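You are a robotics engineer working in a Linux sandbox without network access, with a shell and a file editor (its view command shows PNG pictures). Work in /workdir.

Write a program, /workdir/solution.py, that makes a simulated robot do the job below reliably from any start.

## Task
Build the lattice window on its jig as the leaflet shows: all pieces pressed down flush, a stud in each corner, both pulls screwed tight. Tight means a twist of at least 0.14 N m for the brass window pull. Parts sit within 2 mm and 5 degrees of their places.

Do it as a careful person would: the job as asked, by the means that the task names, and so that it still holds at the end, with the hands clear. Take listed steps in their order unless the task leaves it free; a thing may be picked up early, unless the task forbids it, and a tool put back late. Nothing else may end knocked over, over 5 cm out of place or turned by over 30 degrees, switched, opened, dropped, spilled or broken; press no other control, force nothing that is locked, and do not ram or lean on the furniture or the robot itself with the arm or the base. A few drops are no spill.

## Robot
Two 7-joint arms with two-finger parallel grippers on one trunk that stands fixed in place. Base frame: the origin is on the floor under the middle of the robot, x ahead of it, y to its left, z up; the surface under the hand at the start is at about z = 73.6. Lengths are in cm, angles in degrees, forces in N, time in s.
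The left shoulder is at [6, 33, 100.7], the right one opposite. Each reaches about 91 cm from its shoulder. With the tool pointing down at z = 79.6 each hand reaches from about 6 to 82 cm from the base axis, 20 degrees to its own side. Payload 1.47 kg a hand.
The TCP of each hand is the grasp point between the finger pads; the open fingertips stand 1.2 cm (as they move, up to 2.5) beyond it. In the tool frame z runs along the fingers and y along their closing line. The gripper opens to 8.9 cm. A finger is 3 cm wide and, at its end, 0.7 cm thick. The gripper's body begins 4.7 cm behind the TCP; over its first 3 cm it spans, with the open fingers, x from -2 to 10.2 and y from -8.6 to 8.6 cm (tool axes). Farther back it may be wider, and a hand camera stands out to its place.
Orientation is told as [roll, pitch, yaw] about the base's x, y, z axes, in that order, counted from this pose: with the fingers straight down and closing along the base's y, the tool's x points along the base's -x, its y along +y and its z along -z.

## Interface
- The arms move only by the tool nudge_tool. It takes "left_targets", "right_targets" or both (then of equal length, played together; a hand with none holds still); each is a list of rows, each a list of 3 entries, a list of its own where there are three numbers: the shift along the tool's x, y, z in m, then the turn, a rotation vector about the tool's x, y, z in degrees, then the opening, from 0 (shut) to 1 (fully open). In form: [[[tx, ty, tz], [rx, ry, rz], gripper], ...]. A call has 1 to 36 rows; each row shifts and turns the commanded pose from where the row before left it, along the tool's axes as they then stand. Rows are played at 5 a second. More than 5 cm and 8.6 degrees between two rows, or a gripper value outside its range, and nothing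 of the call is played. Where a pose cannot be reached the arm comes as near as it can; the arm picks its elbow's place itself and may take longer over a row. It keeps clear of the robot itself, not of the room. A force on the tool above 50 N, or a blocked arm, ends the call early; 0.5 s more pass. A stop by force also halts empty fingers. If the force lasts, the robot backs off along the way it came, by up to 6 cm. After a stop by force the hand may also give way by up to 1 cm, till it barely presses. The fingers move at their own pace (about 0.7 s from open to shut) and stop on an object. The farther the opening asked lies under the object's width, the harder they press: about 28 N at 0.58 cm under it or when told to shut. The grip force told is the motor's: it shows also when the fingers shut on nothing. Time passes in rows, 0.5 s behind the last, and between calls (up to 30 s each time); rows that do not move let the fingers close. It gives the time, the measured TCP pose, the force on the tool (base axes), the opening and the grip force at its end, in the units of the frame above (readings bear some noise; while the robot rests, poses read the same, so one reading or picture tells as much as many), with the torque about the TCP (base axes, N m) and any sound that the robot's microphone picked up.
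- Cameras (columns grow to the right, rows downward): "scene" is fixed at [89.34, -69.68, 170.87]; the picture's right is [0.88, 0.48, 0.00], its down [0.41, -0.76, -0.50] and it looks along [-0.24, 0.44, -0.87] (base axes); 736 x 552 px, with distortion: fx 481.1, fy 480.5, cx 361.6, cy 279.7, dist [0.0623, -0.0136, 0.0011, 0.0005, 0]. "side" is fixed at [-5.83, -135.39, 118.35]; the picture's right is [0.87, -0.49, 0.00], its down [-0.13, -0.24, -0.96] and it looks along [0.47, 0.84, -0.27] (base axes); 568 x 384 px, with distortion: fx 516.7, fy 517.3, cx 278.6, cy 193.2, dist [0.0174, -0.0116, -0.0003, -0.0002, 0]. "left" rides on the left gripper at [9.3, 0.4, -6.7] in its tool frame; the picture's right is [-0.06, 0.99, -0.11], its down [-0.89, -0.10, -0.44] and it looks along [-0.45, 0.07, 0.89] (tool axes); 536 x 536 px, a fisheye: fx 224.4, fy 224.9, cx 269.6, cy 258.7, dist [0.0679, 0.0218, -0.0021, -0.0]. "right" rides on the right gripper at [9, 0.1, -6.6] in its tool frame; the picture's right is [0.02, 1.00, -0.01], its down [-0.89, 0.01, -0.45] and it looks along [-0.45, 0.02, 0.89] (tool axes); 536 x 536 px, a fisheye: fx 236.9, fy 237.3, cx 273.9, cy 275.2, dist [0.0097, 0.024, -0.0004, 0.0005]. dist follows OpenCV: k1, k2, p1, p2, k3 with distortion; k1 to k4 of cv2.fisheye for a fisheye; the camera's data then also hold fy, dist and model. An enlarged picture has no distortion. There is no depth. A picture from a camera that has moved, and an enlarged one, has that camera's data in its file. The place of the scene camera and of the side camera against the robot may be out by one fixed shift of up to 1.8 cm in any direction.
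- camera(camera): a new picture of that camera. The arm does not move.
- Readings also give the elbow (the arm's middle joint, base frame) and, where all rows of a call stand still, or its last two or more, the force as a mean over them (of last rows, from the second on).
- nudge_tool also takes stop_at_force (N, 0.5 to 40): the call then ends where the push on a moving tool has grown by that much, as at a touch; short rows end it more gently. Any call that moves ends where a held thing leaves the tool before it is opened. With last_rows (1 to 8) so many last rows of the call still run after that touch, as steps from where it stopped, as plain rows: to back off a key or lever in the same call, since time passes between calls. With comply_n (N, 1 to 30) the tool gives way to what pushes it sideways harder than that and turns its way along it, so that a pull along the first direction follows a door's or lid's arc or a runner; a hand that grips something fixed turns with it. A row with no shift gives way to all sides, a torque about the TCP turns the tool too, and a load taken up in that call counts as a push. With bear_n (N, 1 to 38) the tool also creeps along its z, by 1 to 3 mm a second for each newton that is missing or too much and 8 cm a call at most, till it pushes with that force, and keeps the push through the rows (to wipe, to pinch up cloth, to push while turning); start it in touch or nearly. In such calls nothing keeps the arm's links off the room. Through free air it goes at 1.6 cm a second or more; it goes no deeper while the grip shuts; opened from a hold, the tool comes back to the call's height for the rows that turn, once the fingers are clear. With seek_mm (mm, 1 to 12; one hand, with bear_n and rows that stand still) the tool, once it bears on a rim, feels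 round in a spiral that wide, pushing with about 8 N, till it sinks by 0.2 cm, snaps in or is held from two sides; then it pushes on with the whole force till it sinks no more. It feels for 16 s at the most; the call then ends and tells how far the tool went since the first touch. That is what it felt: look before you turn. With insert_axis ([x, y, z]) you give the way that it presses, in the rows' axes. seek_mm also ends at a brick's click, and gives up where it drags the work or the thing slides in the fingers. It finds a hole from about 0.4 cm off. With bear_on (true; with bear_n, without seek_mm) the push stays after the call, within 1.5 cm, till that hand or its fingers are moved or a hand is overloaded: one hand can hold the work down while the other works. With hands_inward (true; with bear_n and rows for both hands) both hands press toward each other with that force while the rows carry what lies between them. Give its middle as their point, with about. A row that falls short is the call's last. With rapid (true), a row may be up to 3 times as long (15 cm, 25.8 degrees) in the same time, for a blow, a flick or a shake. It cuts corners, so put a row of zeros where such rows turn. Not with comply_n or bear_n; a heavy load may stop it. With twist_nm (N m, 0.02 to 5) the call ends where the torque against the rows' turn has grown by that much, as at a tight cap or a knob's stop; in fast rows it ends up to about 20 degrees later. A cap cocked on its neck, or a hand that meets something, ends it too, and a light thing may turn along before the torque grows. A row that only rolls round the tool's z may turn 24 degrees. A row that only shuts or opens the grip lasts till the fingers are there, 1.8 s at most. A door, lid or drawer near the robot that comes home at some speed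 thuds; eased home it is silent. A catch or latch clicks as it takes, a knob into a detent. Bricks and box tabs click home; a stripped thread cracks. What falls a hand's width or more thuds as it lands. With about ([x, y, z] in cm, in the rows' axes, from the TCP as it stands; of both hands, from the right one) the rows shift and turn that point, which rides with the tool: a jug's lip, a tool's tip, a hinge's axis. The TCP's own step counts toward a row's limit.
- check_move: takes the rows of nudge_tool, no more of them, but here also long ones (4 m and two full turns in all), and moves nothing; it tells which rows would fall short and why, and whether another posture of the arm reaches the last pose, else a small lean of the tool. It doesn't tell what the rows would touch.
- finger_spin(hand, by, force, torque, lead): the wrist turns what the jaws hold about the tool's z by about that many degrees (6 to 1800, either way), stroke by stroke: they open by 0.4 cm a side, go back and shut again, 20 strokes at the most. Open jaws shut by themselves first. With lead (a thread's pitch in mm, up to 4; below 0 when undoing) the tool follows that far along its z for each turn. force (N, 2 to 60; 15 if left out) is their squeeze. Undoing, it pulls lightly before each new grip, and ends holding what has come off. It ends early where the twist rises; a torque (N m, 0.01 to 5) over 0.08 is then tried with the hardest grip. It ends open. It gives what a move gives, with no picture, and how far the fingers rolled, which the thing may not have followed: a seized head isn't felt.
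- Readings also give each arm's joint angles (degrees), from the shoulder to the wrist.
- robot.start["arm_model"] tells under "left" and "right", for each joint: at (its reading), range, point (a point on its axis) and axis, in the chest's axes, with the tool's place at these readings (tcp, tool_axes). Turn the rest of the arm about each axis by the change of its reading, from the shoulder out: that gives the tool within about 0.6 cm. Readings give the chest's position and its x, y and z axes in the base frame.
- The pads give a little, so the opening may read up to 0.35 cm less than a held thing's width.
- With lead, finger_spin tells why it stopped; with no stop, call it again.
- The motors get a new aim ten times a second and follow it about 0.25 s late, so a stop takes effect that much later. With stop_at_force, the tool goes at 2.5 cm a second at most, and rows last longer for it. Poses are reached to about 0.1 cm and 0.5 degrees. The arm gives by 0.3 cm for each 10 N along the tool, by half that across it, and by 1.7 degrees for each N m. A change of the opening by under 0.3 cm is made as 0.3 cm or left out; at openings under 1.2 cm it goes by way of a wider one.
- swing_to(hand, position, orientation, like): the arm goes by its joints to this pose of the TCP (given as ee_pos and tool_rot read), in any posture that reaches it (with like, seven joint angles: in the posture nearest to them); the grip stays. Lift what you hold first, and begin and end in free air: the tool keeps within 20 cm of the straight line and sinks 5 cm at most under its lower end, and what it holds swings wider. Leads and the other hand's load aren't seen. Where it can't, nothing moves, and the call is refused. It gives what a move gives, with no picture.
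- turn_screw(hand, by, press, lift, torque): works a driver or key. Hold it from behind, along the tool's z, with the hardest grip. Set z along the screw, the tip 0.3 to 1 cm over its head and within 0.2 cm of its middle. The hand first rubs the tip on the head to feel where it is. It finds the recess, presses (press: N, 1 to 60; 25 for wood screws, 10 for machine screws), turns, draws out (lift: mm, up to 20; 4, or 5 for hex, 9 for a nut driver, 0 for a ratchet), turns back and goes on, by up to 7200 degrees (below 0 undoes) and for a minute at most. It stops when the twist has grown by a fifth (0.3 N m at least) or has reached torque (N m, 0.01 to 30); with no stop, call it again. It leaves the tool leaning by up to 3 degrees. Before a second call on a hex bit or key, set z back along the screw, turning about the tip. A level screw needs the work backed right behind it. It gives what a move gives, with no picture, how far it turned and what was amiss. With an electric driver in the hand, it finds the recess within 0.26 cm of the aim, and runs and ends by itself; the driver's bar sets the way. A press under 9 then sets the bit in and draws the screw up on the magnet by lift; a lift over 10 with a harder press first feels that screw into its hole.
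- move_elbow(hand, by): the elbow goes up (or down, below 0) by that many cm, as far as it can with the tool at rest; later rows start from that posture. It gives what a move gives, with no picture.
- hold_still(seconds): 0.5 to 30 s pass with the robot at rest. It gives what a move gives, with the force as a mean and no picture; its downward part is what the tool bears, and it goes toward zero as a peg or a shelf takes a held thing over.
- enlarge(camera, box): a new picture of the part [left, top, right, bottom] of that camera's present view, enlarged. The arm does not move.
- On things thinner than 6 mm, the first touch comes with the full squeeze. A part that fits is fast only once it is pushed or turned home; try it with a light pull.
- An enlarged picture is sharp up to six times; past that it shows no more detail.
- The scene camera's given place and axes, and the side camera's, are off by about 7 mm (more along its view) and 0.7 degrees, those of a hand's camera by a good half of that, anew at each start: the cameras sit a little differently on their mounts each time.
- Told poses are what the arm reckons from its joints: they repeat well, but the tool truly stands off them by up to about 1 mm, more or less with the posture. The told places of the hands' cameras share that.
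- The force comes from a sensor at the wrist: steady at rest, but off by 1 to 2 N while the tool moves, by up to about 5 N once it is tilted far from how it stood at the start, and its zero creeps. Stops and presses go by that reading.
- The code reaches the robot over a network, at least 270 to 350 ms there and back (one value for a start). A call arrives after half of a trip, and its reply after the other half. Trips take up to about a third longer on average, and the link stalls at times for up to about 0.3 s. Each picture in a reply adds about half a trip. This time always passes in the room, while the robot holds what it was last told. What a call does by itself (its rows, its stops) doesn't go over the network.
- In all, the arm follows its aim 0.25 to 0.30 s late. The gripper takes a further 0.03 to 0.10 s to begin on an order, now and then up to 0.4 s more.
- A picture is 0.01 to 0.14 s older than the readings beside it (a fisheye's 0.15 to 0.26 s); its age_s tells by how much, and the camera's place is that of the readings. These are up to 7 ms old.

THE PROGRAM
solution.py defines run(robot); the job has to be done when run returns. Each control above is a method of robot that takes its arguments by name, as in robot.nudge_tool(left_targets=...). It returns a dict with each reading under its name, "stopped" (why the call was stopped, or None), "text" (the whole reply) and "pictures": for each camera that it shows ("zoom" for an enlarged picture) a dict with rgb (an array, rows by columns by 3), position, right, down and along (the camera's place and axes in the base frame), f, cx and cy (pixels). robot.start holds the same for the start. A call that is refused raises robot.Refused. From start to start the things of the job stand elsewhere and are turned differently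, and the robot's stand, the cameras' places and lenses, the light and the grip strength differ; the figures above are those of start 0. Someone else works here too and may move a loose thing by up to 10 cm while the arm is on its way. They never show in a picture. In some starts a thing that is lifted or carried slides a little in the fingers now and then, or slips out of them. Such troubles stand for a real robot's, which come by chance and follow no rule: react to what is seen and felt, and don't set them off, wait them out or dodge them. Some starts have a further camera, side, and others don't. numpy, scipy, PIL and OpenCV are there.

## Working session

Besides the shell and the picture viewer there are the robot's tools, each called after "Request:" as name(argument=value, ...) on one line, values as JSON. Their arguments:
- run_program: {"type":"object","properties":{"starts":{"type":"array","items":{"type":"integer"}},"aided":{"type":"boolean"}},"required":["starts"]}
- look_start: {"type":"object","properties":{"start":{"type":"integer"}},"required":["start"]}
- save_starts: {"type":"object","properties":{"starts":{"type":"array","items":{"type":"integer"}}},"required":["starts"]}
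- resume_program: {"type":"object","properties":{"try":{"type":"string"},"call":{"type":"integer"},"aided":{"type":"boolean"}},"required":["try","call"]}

Start 0 reads:
clock: 0.0
left_ee_pos: [50.33, 10.41, 103.34]
left_tool_rot: [0.0, 0.0, 0.0]
left_contact_force: [0.0, 0.0, 0.0]
left_wrist_torque: [0.0, 0.0, 0.0]
left_width: 8.88
left_grasp_force: 0.1
left_joint angles: [10.3, 3.7, 17.3, 101.8, -1.1, 74.6, -152.2]
left_elbow: [12.5, 30.2, 129.6]
right_ee_pos: [52.08, -34.77, 101.85]
right_tool_rot: [0.0, 0.1, 0.0]
right_contact_force: [0.0, 0.0, 0.0]
right_wrist_torque: [0.0, 0.0, 0.0]
right_width: 8.88
right_grasp_force: 0.0
right_joint angles: [94.4, -39.4, -75.5, 109.4, -38.2, 83.9, -152.4]
right_elbow: [12.41, -50.2, 124.21]
chest position: [0.0, 0.0, 100.7]
chest axes: [[1.0, -0.0003, 0.0], [0.0003, 1.0, 0.0], [0.0, 0.0, 1.0]]
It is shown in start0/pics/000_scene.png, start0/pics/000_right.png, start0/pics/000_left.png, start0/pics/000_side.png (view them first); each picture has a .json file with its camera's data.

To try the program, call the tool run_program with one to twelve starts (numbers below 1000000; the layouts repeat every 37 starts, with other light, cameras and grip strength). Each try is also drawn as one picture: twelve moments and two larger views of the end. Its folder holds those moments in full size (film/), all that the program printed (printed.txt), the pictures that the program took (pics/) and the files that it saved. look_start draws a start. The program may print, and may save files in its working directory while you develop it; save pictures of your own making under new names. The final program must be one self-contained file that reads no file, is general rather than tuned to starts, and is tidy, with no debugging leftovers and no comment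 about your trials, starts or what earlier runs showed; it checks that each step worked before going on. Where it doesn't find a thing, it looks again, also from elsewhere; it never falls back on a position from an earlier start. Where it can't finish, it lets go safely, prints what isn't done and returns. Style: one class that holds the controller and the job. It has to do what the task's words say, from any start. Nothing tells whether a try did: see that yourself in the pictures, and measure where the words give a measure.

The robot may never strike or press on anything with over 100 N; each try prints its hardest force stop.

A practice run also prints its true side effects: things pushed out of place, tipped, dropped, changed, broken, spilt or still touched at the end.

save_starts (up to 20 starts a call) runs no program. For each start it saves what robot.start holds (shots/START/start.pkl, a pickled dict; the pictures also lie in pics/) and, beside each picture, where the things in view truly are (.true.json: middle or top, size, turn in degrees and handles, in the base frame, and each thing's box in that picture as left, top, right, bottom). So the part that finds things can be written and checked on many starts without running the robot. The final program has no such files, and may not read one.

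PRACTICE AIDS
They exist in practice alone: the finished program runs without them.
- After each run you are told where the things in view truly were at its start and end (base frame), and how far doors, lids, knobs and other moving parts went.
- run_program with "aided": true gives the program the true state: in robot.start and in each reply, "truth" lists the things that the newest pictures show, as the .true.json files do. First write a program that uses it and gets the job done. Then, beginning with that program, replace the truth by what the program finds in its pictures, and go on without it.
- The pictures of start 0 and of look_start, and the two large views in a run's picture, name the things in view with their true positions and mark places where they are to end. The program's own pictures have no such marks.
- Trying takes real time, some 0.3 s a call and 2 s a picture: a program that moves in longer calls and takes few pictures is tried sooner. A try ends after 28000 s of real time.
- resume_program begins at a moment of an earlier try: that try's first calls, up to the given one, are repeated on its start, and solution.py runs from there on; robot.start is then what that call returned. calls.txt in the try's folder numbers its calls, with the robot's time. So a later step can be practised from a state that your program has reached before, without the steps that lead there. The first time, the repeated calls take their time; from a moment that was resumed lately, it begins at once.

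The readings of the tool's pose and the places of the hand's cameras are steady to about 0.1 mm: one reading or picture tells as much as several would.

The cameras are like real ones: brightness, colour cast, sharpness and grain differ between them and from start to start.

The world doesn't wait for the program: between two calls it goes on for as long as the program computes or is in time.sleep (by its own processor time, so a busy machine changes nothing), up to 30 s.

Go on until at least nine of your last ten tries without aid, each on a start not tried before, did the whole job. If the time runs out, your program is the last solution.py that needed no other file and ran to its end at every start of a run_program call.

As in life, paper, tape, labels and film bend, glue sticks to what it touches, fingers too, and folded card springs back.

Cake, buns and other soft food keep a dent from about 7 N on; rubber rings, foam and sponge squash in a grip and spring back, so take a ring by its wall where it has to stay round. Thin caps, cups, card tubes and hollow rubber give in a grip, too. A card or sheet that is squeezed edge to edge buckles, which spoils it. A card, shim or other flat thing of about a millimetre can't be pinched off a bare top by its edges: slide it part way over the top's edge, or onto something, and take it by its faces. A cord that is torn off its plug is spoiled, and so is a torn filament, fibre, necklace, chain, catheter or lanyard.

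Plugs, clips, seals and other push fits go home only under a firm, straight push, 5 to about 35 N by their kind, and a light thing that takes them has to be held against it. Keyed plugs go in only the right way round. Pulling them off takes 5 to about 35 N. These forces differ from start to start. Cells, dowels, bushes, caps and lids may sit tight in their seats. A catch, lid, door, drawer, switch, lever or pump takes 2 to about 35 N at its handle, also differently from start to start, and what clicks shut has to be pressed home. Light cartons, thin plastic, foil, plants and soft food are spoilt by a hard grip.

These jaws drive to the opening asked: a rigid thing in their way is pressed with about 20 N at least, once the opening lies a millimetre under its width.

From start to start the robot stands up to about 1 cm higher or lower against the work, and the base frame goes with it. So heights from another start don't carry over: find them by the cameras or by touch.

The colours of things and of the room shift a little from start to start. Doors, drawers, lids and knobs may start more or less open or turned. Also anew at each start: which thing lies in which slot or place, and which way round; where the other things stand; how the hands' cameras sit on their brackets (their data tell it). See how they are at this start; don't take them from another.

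```bash
cd /workdir; ls -laR . | head -50; cat start0/pics/*.json; nproc; free -g; python3 -c "import cv2, scipy, numpy; print(cv2.__version__, scipy.__version__, numpy.__version__)"
```

```text
.:
total 16
drwxr-xr-x  4 agent agent 4096 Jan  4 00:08 .
drwxr-xr-x 22 root  root  4096 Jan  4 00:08 ..
drwxr-xr-x  2 agent agent 4096 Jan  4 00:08 pics
drwxr-xr-x  3 agent agent 4096 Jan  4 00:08 start0

./pics:
total 8
drwxr-xr-x 2 agent agent 4096 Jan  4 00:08 .
drwxr-xr-x 4 agent agent 4096 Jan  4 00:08 ..

./start0:
total 12
drwxr-xr-x 3 agent agent 4096 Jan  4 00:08 .
drwxr-xr-x 4 agent agent 4096 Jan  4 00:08 ..
drwxr-xr-x 2 agent agent 4096 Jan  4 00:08 pics

./start0/pics:
total 1640
drwxr-xr-x 2 agent agent   4096 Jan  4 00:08 .
drwxr-xr-x 3 agent agent   4096 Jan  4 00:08 ..
-rw-r--r-- 1 agent agent    269 Jan  1  1970 000_left.json
-rw-r--r-- 1 agent agent 387128 Jan  1  1970 000_left.png
-rw-r--r-- 1 agent agent    272 Jan  1  1970 000_right.json
-rw-r--r-- 1 agent agent 387542 Jan  1  1970 000_right.png
-rw-r--r-- 1 agent agent    273 Jan  1  1970 000_scene.json
-rw-r--r-- 1 agent agent 586568 Jan  1  1970 000_scene.png
-rw-r--r-- 1 agent agent    275 Jan  1  1970 000_side.json
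-rw-r--r-- 1 agent agent 285064 Jan  1  1970 000_side.png
{"position": [40.89, 10.89, 109.94], "right": [0.056, 0.9927, 0.1069], "down": [0.8907, -0.0981, 0.4439], "along": [0.4511, 0.0704, -0.8897], "f": 224.4, "cx": 269.6, "cy": 258.7, "fy": 224.9, "dist": [0.0679, 0.0218, -0.0021, -0.0], "model": "fisheye", "age_s": 0.248}{"position": [43.02, -34.66, 108.34], "right": [-0.0233, 0.9997, 0.0139], "down": [0.8918, 0.0145, 0.4523], "along": [0.4519, 0.0229, -0.8918], "f": 236.9, "cx": 273.9, "cy": 275.2, "fy": 237.3, "dist": [0.0097, 0.024, -0.0004, 0.0005], "model": "fisheye", "age_s": 0.185}{"position": [89.34, -69.68, 170.87], "right": [0.8788, 0.4773, 0.0], "down": [0.4138, -0.7619, -0.4982], "along": [-0.2378, 0.4378, -0.867], "f": 481.1, "cx": 361.6, "cy": 279.7, "fy": 480.5, "dist": [0.0623, -0.0136, 0.0011, 0.0005, 0], "model": "radial", "age_s": 0.043}{"position": [-5.83, -135.39, 118.35], "right": [0.8711, -0.491, 0.0], "down": [-0.1331, -0.236, -0.9626], "along": [0.4727, 0.8385, -0.271], "f": 516.7, "cx": 278.6, "cy": 193.2, "fy": 517.3, "dist": [0.0174, -0.0116, -0.0003, -0.0002, 0], "model": "radial", "age_s": 0.045}2
               total        used        free      shared  buff/cache   available
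Mem:               3           0           3           0           0           3
Swap:              0           0           0
4.12.0 1.16.1 2.3.5
```

View /workdir/start0/pics/000_scene.png

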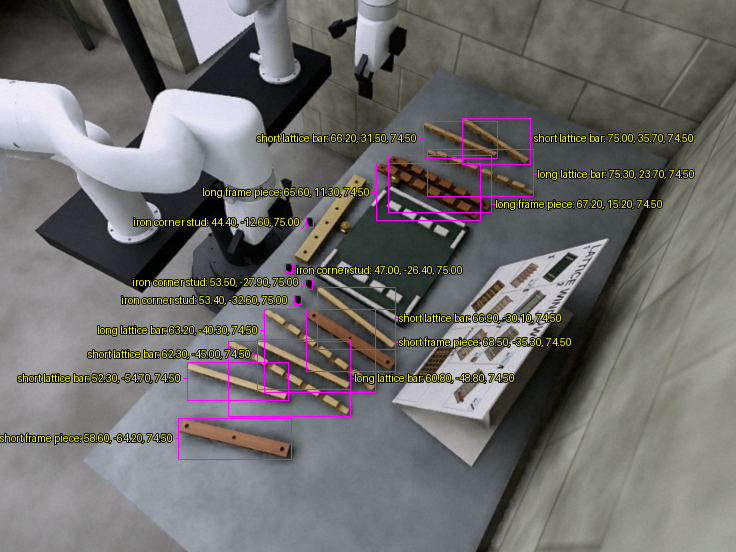

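View /workdir/start0/pics/000_right.png

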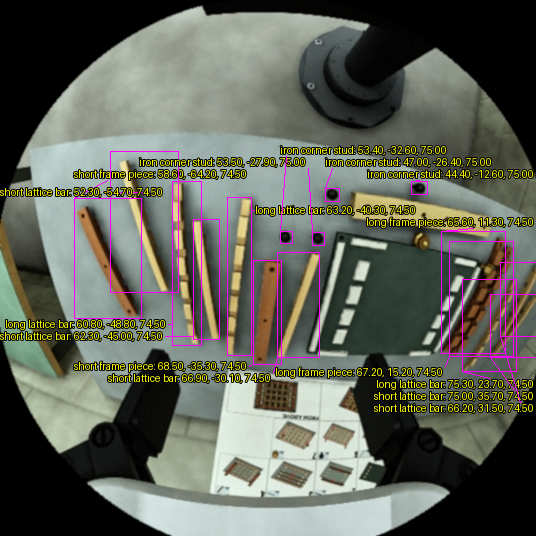

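View /workdir/start0/pics/000_left.png

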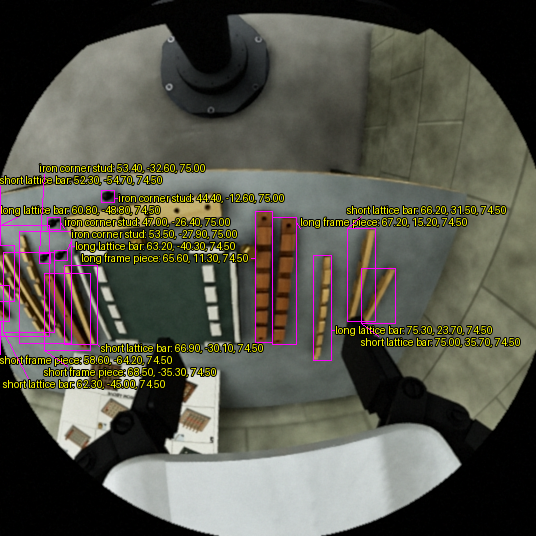

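View /workdir/start0/pics/000_side.png

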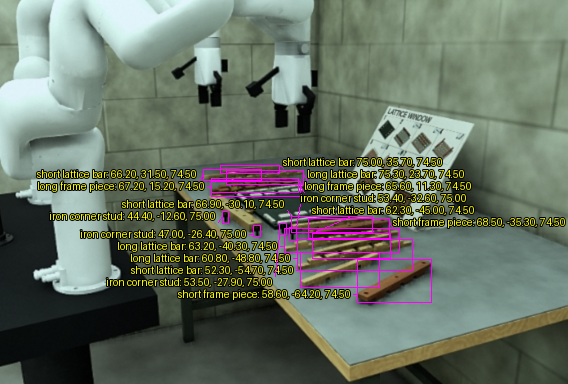

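Request:
save_starts(starts=[0,1,2,3,4,5,6,7,8,9,10,11,12,13,14,15,16,17,18,19])

```text
shots/0: start.pkl, pics/000_scene.true.json, pics/000_right.true.json, pics/000_left.true.json, pics/000_side.true.json
shots/1: start.pkl, pics/000_scene.true.json, pics/000_right.true.json, pics/000_left.true.json, pics/000_side.true.json
shots/2: start.pkl, pics/000_scene.true.json, pics/000_right.true.json, pics/000_left.true.json, pics/000_side.true.json
shots/3: start.pkl, pics/000_scene.true.json, pics/000_right.true.json, pics/000_left.true.json, pics/000_side.true.json
shots/4: start.pkl, pics/000_scene.true.json, pics/000_right.true.json, pics/000_left.true.json, pics/000_side.true.json
shots/5: start.pkl, pics/000_scene.true.json, pics/000_right.true.json, pics/000_left.true.json, pics/000_side.true.json
shots/6: start.pkl, pics/000_scene.true.json, pics/000_right.true.json, pics/000_left.true.json, pics/000_side.true.json
shots/7: start.pkl, pics/000_scene.true.json, pics/000_right.true.json, pics/000_left.true.json, pics/000_side.true.json
shots/8: start.pkl, pics/000_scene.true.json, pics/000_right.true.json, pics/000_left.true.json, pics/000_side.true.json
shots/9: start.pkl, pics/000_scene.true.json, pics/000_right.true.json, pics/000_left.true.json, pics/000_side.true.json
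shots/10: start.pkl, pics/000_scene.true.json, pics/000_right.true.json, pics/000_left.true.json, pics/000_side.true.json
shots/11: start.pkl, pics/000_scene.true.json, pics/000_right.true.json, pics/000_left.true.json, pics/000_side.true.json
shots/12: start.pkl, pics/000_scene.true.json, pics/000_right.true.json, pics/000_left.true.json, pics/000_side.true.json
shots/13: start.pkl, pics/000_scene.true.json, pics/000_right.true.json, pics/000_left.true.json, pics/000_side.true.json
shots/14: start.pkl, pics/000_scene.true.json, pics/000_right.true.json, pics/000_left.true.json, pics/000_side.true.json
shots/15: start.pkl, pics/000_scene.true.json, pics/000_right.true.json, pics/000_left.true.json, pics/000_side.true.json
shots/16: start.pkl, pics/000_scene.true.json, pics/000_right.true.json, pics/000_left.true.json, pics/000_side.true.json
shots/17: start.pkl, pics/000_scene.true.json, pics/000_right.true.json, pics/000_left.true.json, pics/000_side.true.json
shots/18: start.pkl, pics/000_scene.true.json, pics/000_right.true.json, pics/000_left.true.json, pics/000_side.true.json
shots/19: start.pkl, pics/000_scene.true.json, pics/000_right.true.json, pics/000_left.true.json, pics/000_side.true.json
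```

```bash
cd /workdir; ls -R shots/0; cat shots/0/pics/000_scene.true.json; echo; python3 -c "
import pickle
d=pickle.load(open('shots/0/start.pkl','rb'))
for k,v in d.items():
    if k=='pictures':
        for c,p in v.items(): print(c,{a:(b if a!='rgb' else b.shape) for a,b in p.items()})
    else: print(k,':',v)
"
```

```text
shots/0:
pics
start.pkl

shots/0/pics:
000_left.json
000_left.png
000_left.true.json
000_right.json
000_right.png
000_right.true.json
000_scene.json
000_scene.png
000_scene.true.json
000_side.json
000_side.png
000_side.true.json
{"time_s": 0.0, "things": [{"name": "long frame piece", "centre": [65.6, 11.3, 74.5], "size": [30.0, 2.4, 1.8], "yaw": -6.0, "tilt": 0, "foot_top_z": [73.6, 75.4], "box": [376, 163, 480, 220]}, {"name": "long frame piece", "centre": [67.2, 15.2, 74.5], "size": [30.0, 2.4, 1.8], "yaw": -6.0, "tilt": 0, "foot_top_z": [73.6, 75.4], "box": [388, 155, 491, 212]}, {"name": "long lattice bar", "centre": [75.3, 23.7, 74.5], "size": [30.0, 1.2, 1.8], "yaw": -1.0, "tilt": 0, "foot_top_z": [73.6, 75.4], "box": [427, 149, 533, 196]}, {"name": "long lattice bar", "centre": [60.8, -48.8, 74.5], "size": [30.0, 1.2, 1.8], "yaw": -2.0, "tilt": 0, "foot_top_z": [73.6, 75.4], "box": [228, 341, 350, 416]}, {"name": "long lattice bar", "centre": [63.2, -40.3, 74.5], "size": [30.0, 1.2, 1.8], "yaw": 172.0, "tilt": 0, "foot_top_z": [73.6, 75.4], "box": [264, 309, 375, 392]}, {"name": "short frame piece", "centre": [58.6, -64.2, 74.5], "size": [22.0, 2.4, 1.8], "yaw": -165.0, "tilt": 0, "foot_top_z": [73.6, 75.4], "box": [178, 418, 291, 459]}, {"name": "short frame piece", "centre": [68.5, -35.3, 74.5], "size": [22.0, 2.4, 1.8], "yaw": 174.0, "tilt": 0, "foot_top_z": [73.6, 75.4], "box": [306, 309, 395, 371]}, {"name": "short lattice bar", "centre":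 [75.0, 35.7, 74.5], "size": [22.0, 1.2, 1.8], "yaw": 163.0, "tilt": 0, "foot_top_z": [73.6, 75.4], "box": [462, 118, 530, 164]}, {"name": "short lattice bar", "centre": [62.3, -45.0, 74.5], "size": [22.0, 1.2, 1.8], "yaw": 2.0, "tilt": 0, "foot_top_z": [73.6, 75.4], "box": [257, 339, 350, 389]}, {"name": "short lattice bar", "centre": [66.9, -30.1, 74.5], "size": [22.0, 1.2, 1.8], "yaw": 168.0, "tilt": 0, "foot_top_z": [73.6, 75.4], "box": [317, 287, 395, 349]}, {"name": "short lattice bar", "centre": [52.3, -54.7, 74.5], "size": [22.0, 1.2, 1.8], "yaw": 11.0, "tilt": 0, "foot_top_z": [73.6, 75.4], "box": [187, 362, 288, 400]}, {"name": "short lattice bar", "centre": [66.2, 31.5, 74.5], "size": [22.0, 1.2, 1.8], "yaw": -4.0, "tilt": 0, "foot_top_z": [73.6, 75.4], "box": [423, 121, 497, 158]}, {"name": "iron corner stud", "centre": [44.4, -12.6, 75.0], "size": [1.6, 1.6, 3.0], "yaw": 21.0, "tilt": 0, "foot_top_z": [73.6, 76.5], "box": [306, 217, 313, 227]}, {"name": "iron corner stud", "centre": [47.0, -26.4, 75.0], "size": [1.6, 1.6, 3.0], "yaw": 175.0, "tilt": 0, "foot_top_z": [73.6, 76.5], "box": [285, 263, 292, 272]}, {"name": "iron corner stud", "centre": [53.5, -27.9, 75.0], "size": [1.6, 1.6, 3.0], "yaw": 179.0, "tilt": 0, "foot_top_z": [73.6, 76.5], "box": [305, 279, 312, 289]}, {"name": "iron corner stud", "centre": [53.4, -32.6, 75.0], "size": [1.6, 1.6, 3.0], "yaw": -83.0, "tilt": 0, "foot_top_z": [73.6, 76.5], "box": [294, 295, 301, 304]}]}
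stopped : None
text : clock: 0.0
left_ee_pos: [50.33, 10.41, 103.34]
left_tool_rot: [0.0, 0.0, 0.0]
left_contact_force: [0.0, 0.0, 0.0]
left_wrist_torque: [0.0, 0.0, 0.0]
left_width: 8.88
left_grasp_force: 0.1
left_joint angles: [10.3, 3.7, 17.3, 101.8, -1.1, 74.6, -152.2]
left_elbow: [12.5, 30.2, 129.6]
right_ee_pos: [52.08, -34.77, 101.85]
right_tool_rot: [0.0, 0.1, 0.0]
right_contact_force: [0.0, 0.0, 0.0]
right_wrist_torque: [0.0, 0.0, 0.0]
right_width: 8.88
right_grasp_force: 0.0
right_joint angles: [94.4, -39.4, -75.5, 109.4, -38.2, 83.9, -152.4]
right_elbow: [12.41, -50.2, 124.21]
chest position: [0.0, 0.0, 100.7]
chest axes: [[1.0, -0.0003, 0.0], [0.0003, 1.0, 0.0], [0.0, 0.0, 1.0]]
clock : 0.0
left_ee_pos : [50.33, 10.41, 103.34]
left_tool_rot : [0.0, 0.0, 0.0]
left_contact_force : [0.0, 0.0, 0.0]
left_wrist_torque : [0.0, 0.0, 0.0]
left_width : 8.88
left_grasp_force : 0.1
left_joint angles : [10.3, 3.7, 17.3, 101.8, -1.1, 74.6, -152.2]
left_elbow : [12.5, 30.2, 129.6]
right_ee_pos : [52.08, -34.77, 101.85]
right_tool_rot : [0.0, 0.1, 0.0]
right_contact_force : [0.0, 0.0, 0.0]
right_wrist_torque : [0.0, 0.0, 0.0]
right_width : 8.88
right_grasp_force : 0.0
right_joint angles : [94.4, -39.4, -75.5, 109.4, -38.2, 83.9, -152.4]
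right_elbow : [12.41, -50.2, 124.21]
chest position : [0.0, 0.0, 100.7]
chest axes : [[1.0, -0.0003, 0.0], [0.0003, 1.0, 0.0], [0.0, 0.0, 1.0]]
scene {'position': array([ 89.34, -69.68, 170.87]), 'right': array([0.8788, 0.4773, 0.    ]), 'down': array([ 0.4138, -0.7619, -0.4982]), 'along': array([-0.2378,  0.4378, -0.867 ]), 'f': 481.1, 'cx': 361.6, 'cy': 279.7, 'fy': 480.5, 'dist': array([ 0.0623, -0.0136,  0.0011,  0.0005,  0.    ]), 'model': 'radial', 'age_s': 0.043, 'rgb': (552, 736, 3)}
right {'position': array([ 43.02, -34.66, 108.34]), 'right': array([-0.0233,  0.9997,  0.0139]), 'down': array([0.8918, 0.0145, 0.4523]), 'along': array([ 0.4519,  0.0229, -0.8918]), 'f': 236.9, 'cx': 273.9, 'cy': 275.2, 'fy': 237.3, 'dist': array([ 0.0097,  0.024 , -0.0004,  0.0005]), 'model': 'fisheye', 'age_s': 0.185, 'rgb': (536, 536, 3)}
left {'position': array([ 40.89,  10.89, 109.94]), 'right': array([0.056 , 0.9927, 0.1069]), 'down': array([ 0.8907, -0.0981,  0.4439]), 'along': array([ 0.4511,  0.0704, -0.8897]), 'f': 224.4, 'cx': 269.6, 'cy': 258.7, 'fy': 224.9, 'dist': array([ 0.0679,  0.0218, -0.0021, -0.    ]), 'model': 'fisheye', 'age_s': 0.248, 'rgb': (536, 536, 3)}
side {'position': array([  -5.83, -135.39,  118.35]), 'right': array([ 0.8711, -0.491 ,  0.    ]), 'down': array([-0.1331, -0.236 , -0.9626]), 'along': array([ 0.4727,  0.8385, -0.271 ]), 'f': 516.7, 'cx': 278.6, 'cy': 193.2, 'fy': 517.3, 'dist': array([ 0.0174, -0.0116, -0.0003, -0.0002,  0.    ]), 'model': 'radial', 'age_s': 0.045, 'rgb': (384, 568, 3)}
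arm_model : {'left': {'at': [10.29, 3.71, 17.3, 101.8, -1.14, 74.64, -152.15], 'range': [[-175.0, 175.0], [-116.0, 118.0], [-175.0, 175.0], [-3.0, 181.0], [-175.0, 175.0], [-95.0, 178.0], [-175.0, 175.0]], 'point': [[6.0, 33.0, 0.0], [6.0, 33.0, 0.0], [7.87, 32.66, 29.24], [12.51, 30.23, 28.91], [43.6, 13.97, 27.33], [43.6, 13.97, 27.33], [50.32, 10.42, 17.63]], 'axis': [[0.0, 0.0, -1.0], [0.1786, 0.9839, 0.0], [-0.0637, 0.0116, -0.9979], [0.4626, 0.8864, -0.0193], [-0.8526, 0.4507, 0.2645], [0.4673, 0.8841, -0.0001], [-0.0002, 0.0002, 1.0]], 'slides': [False, False, False, False, False, False, False], 'tcp': [50.32, 10.42, 2.65], 'tool_axes': [[-1.0, 0.0002, -0.0002], [0.0002, 1.0, -0.0002], [0.0002, -0.0002, -1.0]]}, 'right': {'at': [94.37, -39.43, -75.55, 109.45, -38.19, 83.87, -152.38], 'range': [[-175.0, 175.0], [-116.0, 118.0], [-175.0, 175.0], [-3.0, 181.0], [-175.0, 175.0], [-95.0, 178.0], [-175.0, 175.0]], 'point': [[6.0, -33.0, 0.0], [6.0, -33.0, 0.0], [7.42, -51.55, 22.63], [12.41, -50.16, 23.46], [45.37, -38.29, 25.83], [45.37, -38.29, 25.83], [52.09, -34.76, 16.12]], 'axis': [[0.0, 0.0, 1.0], [-0.9971, -0.0762, 0.0], [0.0484, -0.6332, 0.7724], [-0.3059, 0.7268, 0.615], [0.8805, 0.4617, -0.1077], [-0.4643, 0.8857, 0.0004], [-0.0011, 0.0, -1.0]], 'slides': [False, False, False, False, False, False, False], 'tcp': [52.08, -34.76, 1.14], 'tool_axes': [[-1.0, -0.0009, 0.0011], [-0.0009, 1.0, 0.0], [-0.0011, 0.0, -1.0]]}}
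```

View /workdir/shots/0/pics/000_scene.png

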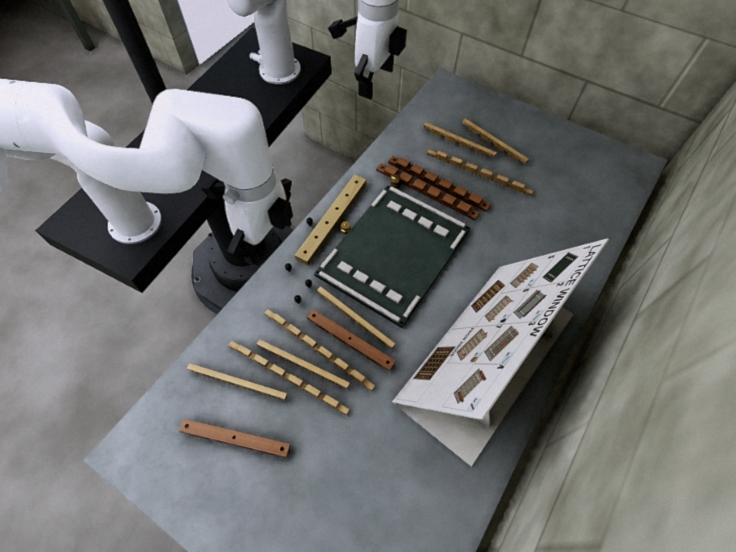

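```bash
cd /workdir; cat > solution.py <<'EOF'
import numpy as np
def run(robot):
    for box in ([390,230,620,460],[310,175,480,335],[280,165,410,280],[370,105,540,230],[170,280,410,470]):
        r = robot.enlarge(camera="scene", box=box)
        print({k:(v if k!='rgb' else v.shape) for k,v in r['pictures']['zoom'].items()})
    r = robot.enlarge(camera="side", box=[360,100,480,200])
    r = robot.enlarge(camera="right", box=[205,370,395,500])
    r = robot.enlarge(camera="right", box=[300,180,500,380])
    print({k:(v if k!='rgb' else v.shape) for k,v in r['pictures']['zoom'].items()})
    print(r['text'])
    r = robot.enlarge(camera="left", box=[150,180,330,360])
    print(r.keys())
    r = robot.nudge_tool(right_targets=[[[0,0.04,0],[0,0,0],1]]*3)
    print(r['text']); print(r.keys(), r['pictures'].keys())
EOF
python3 - <<'EOF'
from PIL import Image
ims=[Image.open(f'/workdir/shots/{i}/pics/000_scene.png') for i in range(1,7)]
W=Image.new('RGB',(736*2,552*3))
for i,im in enumerate(ims): W.paste(im,((i%2)*736,(i//2)*552))
W.save('/workdir/m1.png')
print([im.size for im in ims])
EOF
```

```text
[(736, 552), (736, 552), (736, 552), (736, 552), (736, 552), (736, 552)]
```

Request:
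run_program(starts=[0], aided=true)

```text
start 0: the program ran to its end; ended at 7 s after 10 calls; force stops 0; side effects: none; picture: runs/002_start0/film.png
truly, at the start (base frame, cm): long frame piece middle [65.6, 11.3, 74.5], turned -6.0 degrees; long frame piece middle [67.2, 15.2, 74.5], turned -6.0 degrees; long lattice bar middle [75.3, 23.7, 74.5], turned -1.0 degrees; long lattice bar middle [60.8, -48.8, 74.5], turned -2.0 degrees; long lattice bar middle [63.2, -40.3, 74.5], turned 172.0 degrees; short frame piece middle [58.6, -64.2, 74.5], turned -165.0 degrees; short frame piece middle [68.5, -35.3, 74.5], turned 174.0 degrees; short lattice bar middle [75.0, 35.7, 74.5], turned 163.0 degrees; short lattice bar middle [62.3, -45.0, 74.5], turned 2.0 degrees; short lattice bar middle [66.9, -30.1, 74.5], turned 168.0 degrees; short lattice bar middle [52.3, -54.7, 74.5], turned 11.0 degrees; short lattice bar middle [66.2, 31.5, 74.5], turned -4.0 degrees; iron corner stud middle [44.4, -12.6, 75.0], turned 21.0 degrees; iron corner stud middle [47.0, -26.4, 75.0], turned 175.0 degrees; iron corner stud middle [53.5, -27.9, 75.0], turned 179.0 degrees; iron corner stud middle [53.4, -32.6, 75.0], turned -83.0 degrees
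truly, at the end (base frame, cm): long frame piece middle [65.6, 11.3, 74.5], turned -6.0 degrees; long frame piece middle [67.2, 15.2, 74.5], turned -6.0 degrees; long lattice bar middle [75.3, 23.7, 74.5], turned -1.0 degrees; long lattice bar middle [60.8, -48.8, 74.5], turned -2.0 degrees; long lattice bar middle [63.2, -40.3, 74.5], turned 172.0 degrees; short frame piece middle [58.6, -64.2, 74.5], turned -165.0 degrees; short frame piece middle [68.5, -35.3, 74.5], turned 174.0 degrees; short lattice bar middle [75.0, 35.7, 74.5], turned 163.0 degrees; short lattice bar middle [62.3, -45.0, 74.5], turned 2.0 degrees; short lattice bar middle [66.9, -30.1, 74.5], turned 168.0 degrees; short lattice bar middle [52.3, -54.7, 74.5], turned 11.0 degrees; short lattice bar middle [66.2, 31.5, 74.5], turned -4.0 degrees; iron corner stud middle [44.4, -12.6, 75.0], turned 21.0 degrees; iron corner stud middle [47.0, -26.4, 75.0], turned 175.0 degrees; iron corner stud middle [53.5, -27.9, 75.0], turned 179.0 degrees; iron corner stud middle [53.4, -32.6, 75.0], turned -83.0 degrees
along': array([-0.2378,  0.4378, -0.867 ]), 'f': 1656.3, 'cx': 253.7, 'cy': 359.9, 'age_s': 0.042, 'rgb': (550, 736, 3)}
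{'position': array([ 89.34, -69.68, 170.87]), 'right': array([0.8788, 0.4773, 0.    ]), 'down': array([ 0.4138, -0.7619, -0.4982]), 'along': array([-0.2378,  0.4378, -0.867 ]), 'f': 2305.9, 'cx': 447.2, 'cy': 548.8, 'age_s': 0.02, 'rgb': (550, 736, 3)}
{'position': array([ 89.34, -69.68, 170.87]), 'right': array([0.8788, 0.4773, 0.    ]), 'down': array([ 0.4138, -0.7619, -0.4982]), 'along': array([-0.2378,  0.4378, -0.867 ]), 'f': 2102.2, 'cx': -36.5, 'cy': 762.5, 'age_s': 0.027, 'rgb': (550, 736, 3)}
{'position': array([ 89.34, -69.68, 170.87]), 'right': array([0.8788, 0.4773, 0.    ]), 'down': array([ 0.4138, -0.7619, -0.4982]), 'along': array([-0.2378,  0.4378, -0.867 ]), 'f': 1407.4, 'cx': 574.9, 'cy': -0.8, 'age_s': 0.035, 'rgb': (550, 736, 3)}
{'position': array([ 43.03, -34.65, 108.34]), 'right': array([-0.0235,  0.9997,  0.0139]), 'down': array([0.8918, 0.0148, 0.4523]), 'along': array([ 0.4519,  0.023 , -0.8918]), 'f': 396.5, 'cx': -44.1, 'cy': 253.6, 'age_s': 0.2, 'rgb': (536, 536, 3)}
1.67 times; it has an f, cx and cy of its own
dict_keys(['stopped', 'text', '2.63 times; it has an f, cx and cy of its own', 'truth', 'pictures'])
clock: 6.5
left_ee_pos: [50.34, 10.42, 103.32]
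left_tool_rot: [0.0, 0.0, 0.0]
left_contact_force: [0.2, -0.1, -0.2]
left_wrist_torque: [0.0, 0.03, 0.01]
left_width: 8.88
left_grasp_force: 0.0
left_joint angles: [10.3, 3.7, 17.3, 101.8, -1.1, 74.6, -152.2]
left_elbow: [12.5, 30.2, 129.6]
right_ee_pos: [52.11, -22.83, 101.84]
right_tool_rot: [-0.2, 0.2, -0.1]
right_contact_force: [0.0, -0.4, -0.4]
right_wrist_torque: [0.04, -0.01, -0.01]
right_width: 8.88
right_grasp_force: 0.1
right_joint angles: [109.9, -32.5, -80.2, 107.6, -32.6, 80.5, -142.3]
right_elbow: [16.01, -45.43, 125.91]
right joints allow a turn about the tool's z of: [340.0, -50.0]
chest position: [0.01, -0.01, 100.7]
chest axes: [[1.0, 0.0, -0.0001], [0.0, 1.0, 0.0001], [0.0001, -0.0001, 1.0]]
dict_keys(['stopped', 'text', 'clock', 'left_ee_pos', 'left_tool_rot', 'left_contact_force', 'left_wrist_torque', 'left_width', 'left_grasp_force', 'left_joint angles', 'left_elbow', 'right_ee_pos', 'right_tool_rot', 'right_contact_force', 'right_wrist_torque', 'right_width', 'right_grasp_force', 'right_joint angles', 'right_elbow', "right joints allow a turn about the tool's z of", 'chest position', 'chest axes', 'truth', 'pictures']) dict_keys([])
```

View /workdir/m1.png

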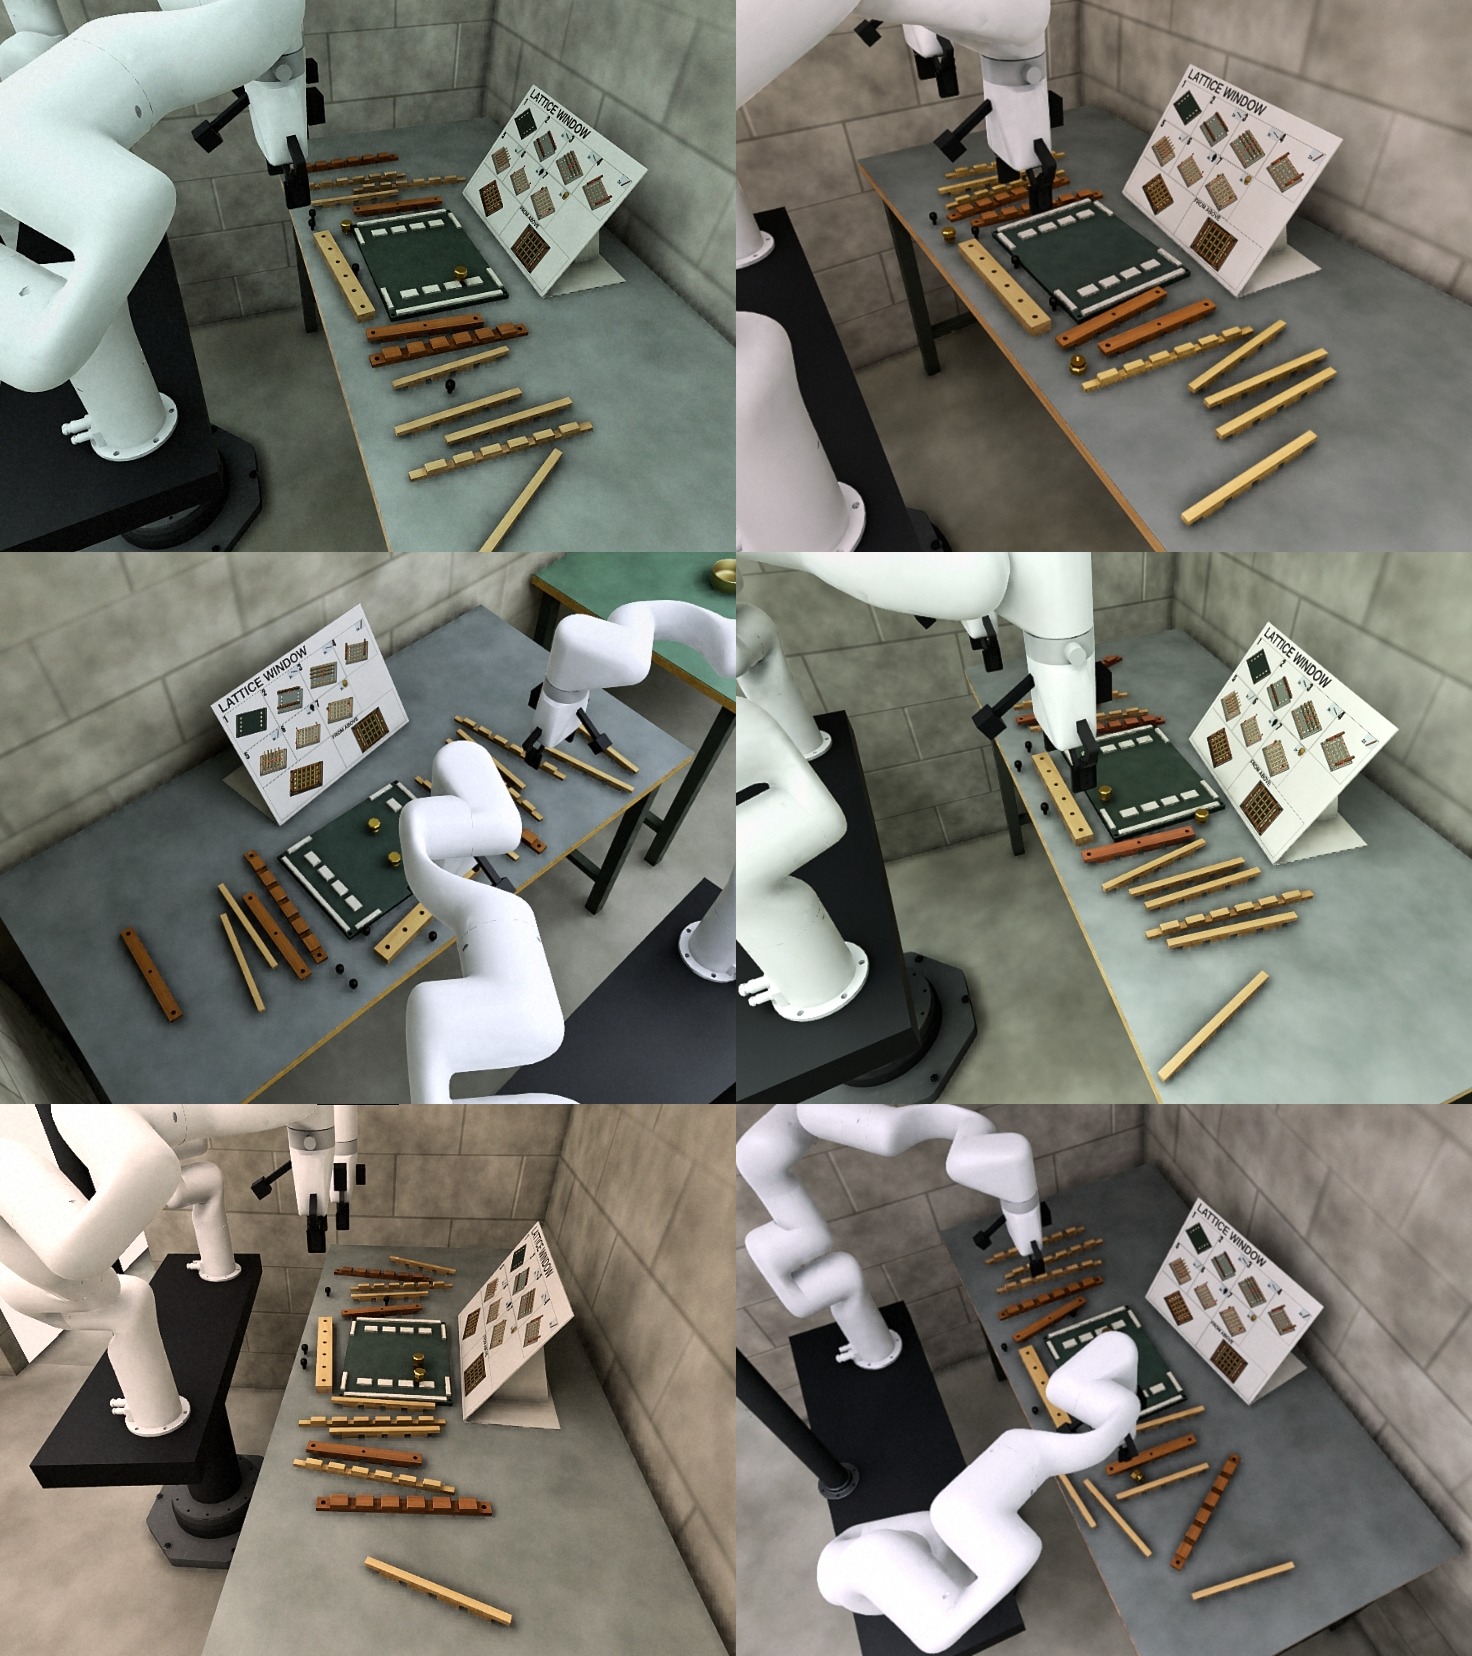

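```bash
cd /workdir; ls -R runs/002_start0; cat runs/002_start0/calls.txt
```

```text
runs/002_start0:
calls.txt
film
film.png
pics
printed.txt
solution.py

runs/002_start0/film:
00_0s.png
01_0s.png
02_0s.png
03_7s.png
04_7s.png
05_7s.png
06_7s.png
07_7s.png
08_7s.png
09_7s.png
10_7s.png
11_7s.png

runs/002_start0/pics:
000_left.json
000_left.png
000_right.json
000_right.png
000_scene.json
000_scene.png
000_side.json
000_side.png
001_zoom.json
001_zoom.png
002_zoom.json
002_zoom.png
003_zoom.json
003_zoom.png
004_zoom.json
004_zoom.png
005_zoom.json
005_zoom.png
006_zoom.json
006_zoom.png
007_zoom.json
007_zoom.png
008_zoom.json
008_zoom.png
009_zoom.json
009_zoom.png
1 0.2 s enlarge
2 0.8 s enlarge
3 1.4 s enlarge
4 2.0 s enlarge
5 2.5 s enlarge
6 3.1 s enlarge
7 3.8 s enlarge
8 4.3 s enlarge
9 4.9 s enlarge
10 6.5 s nudge_tool
```

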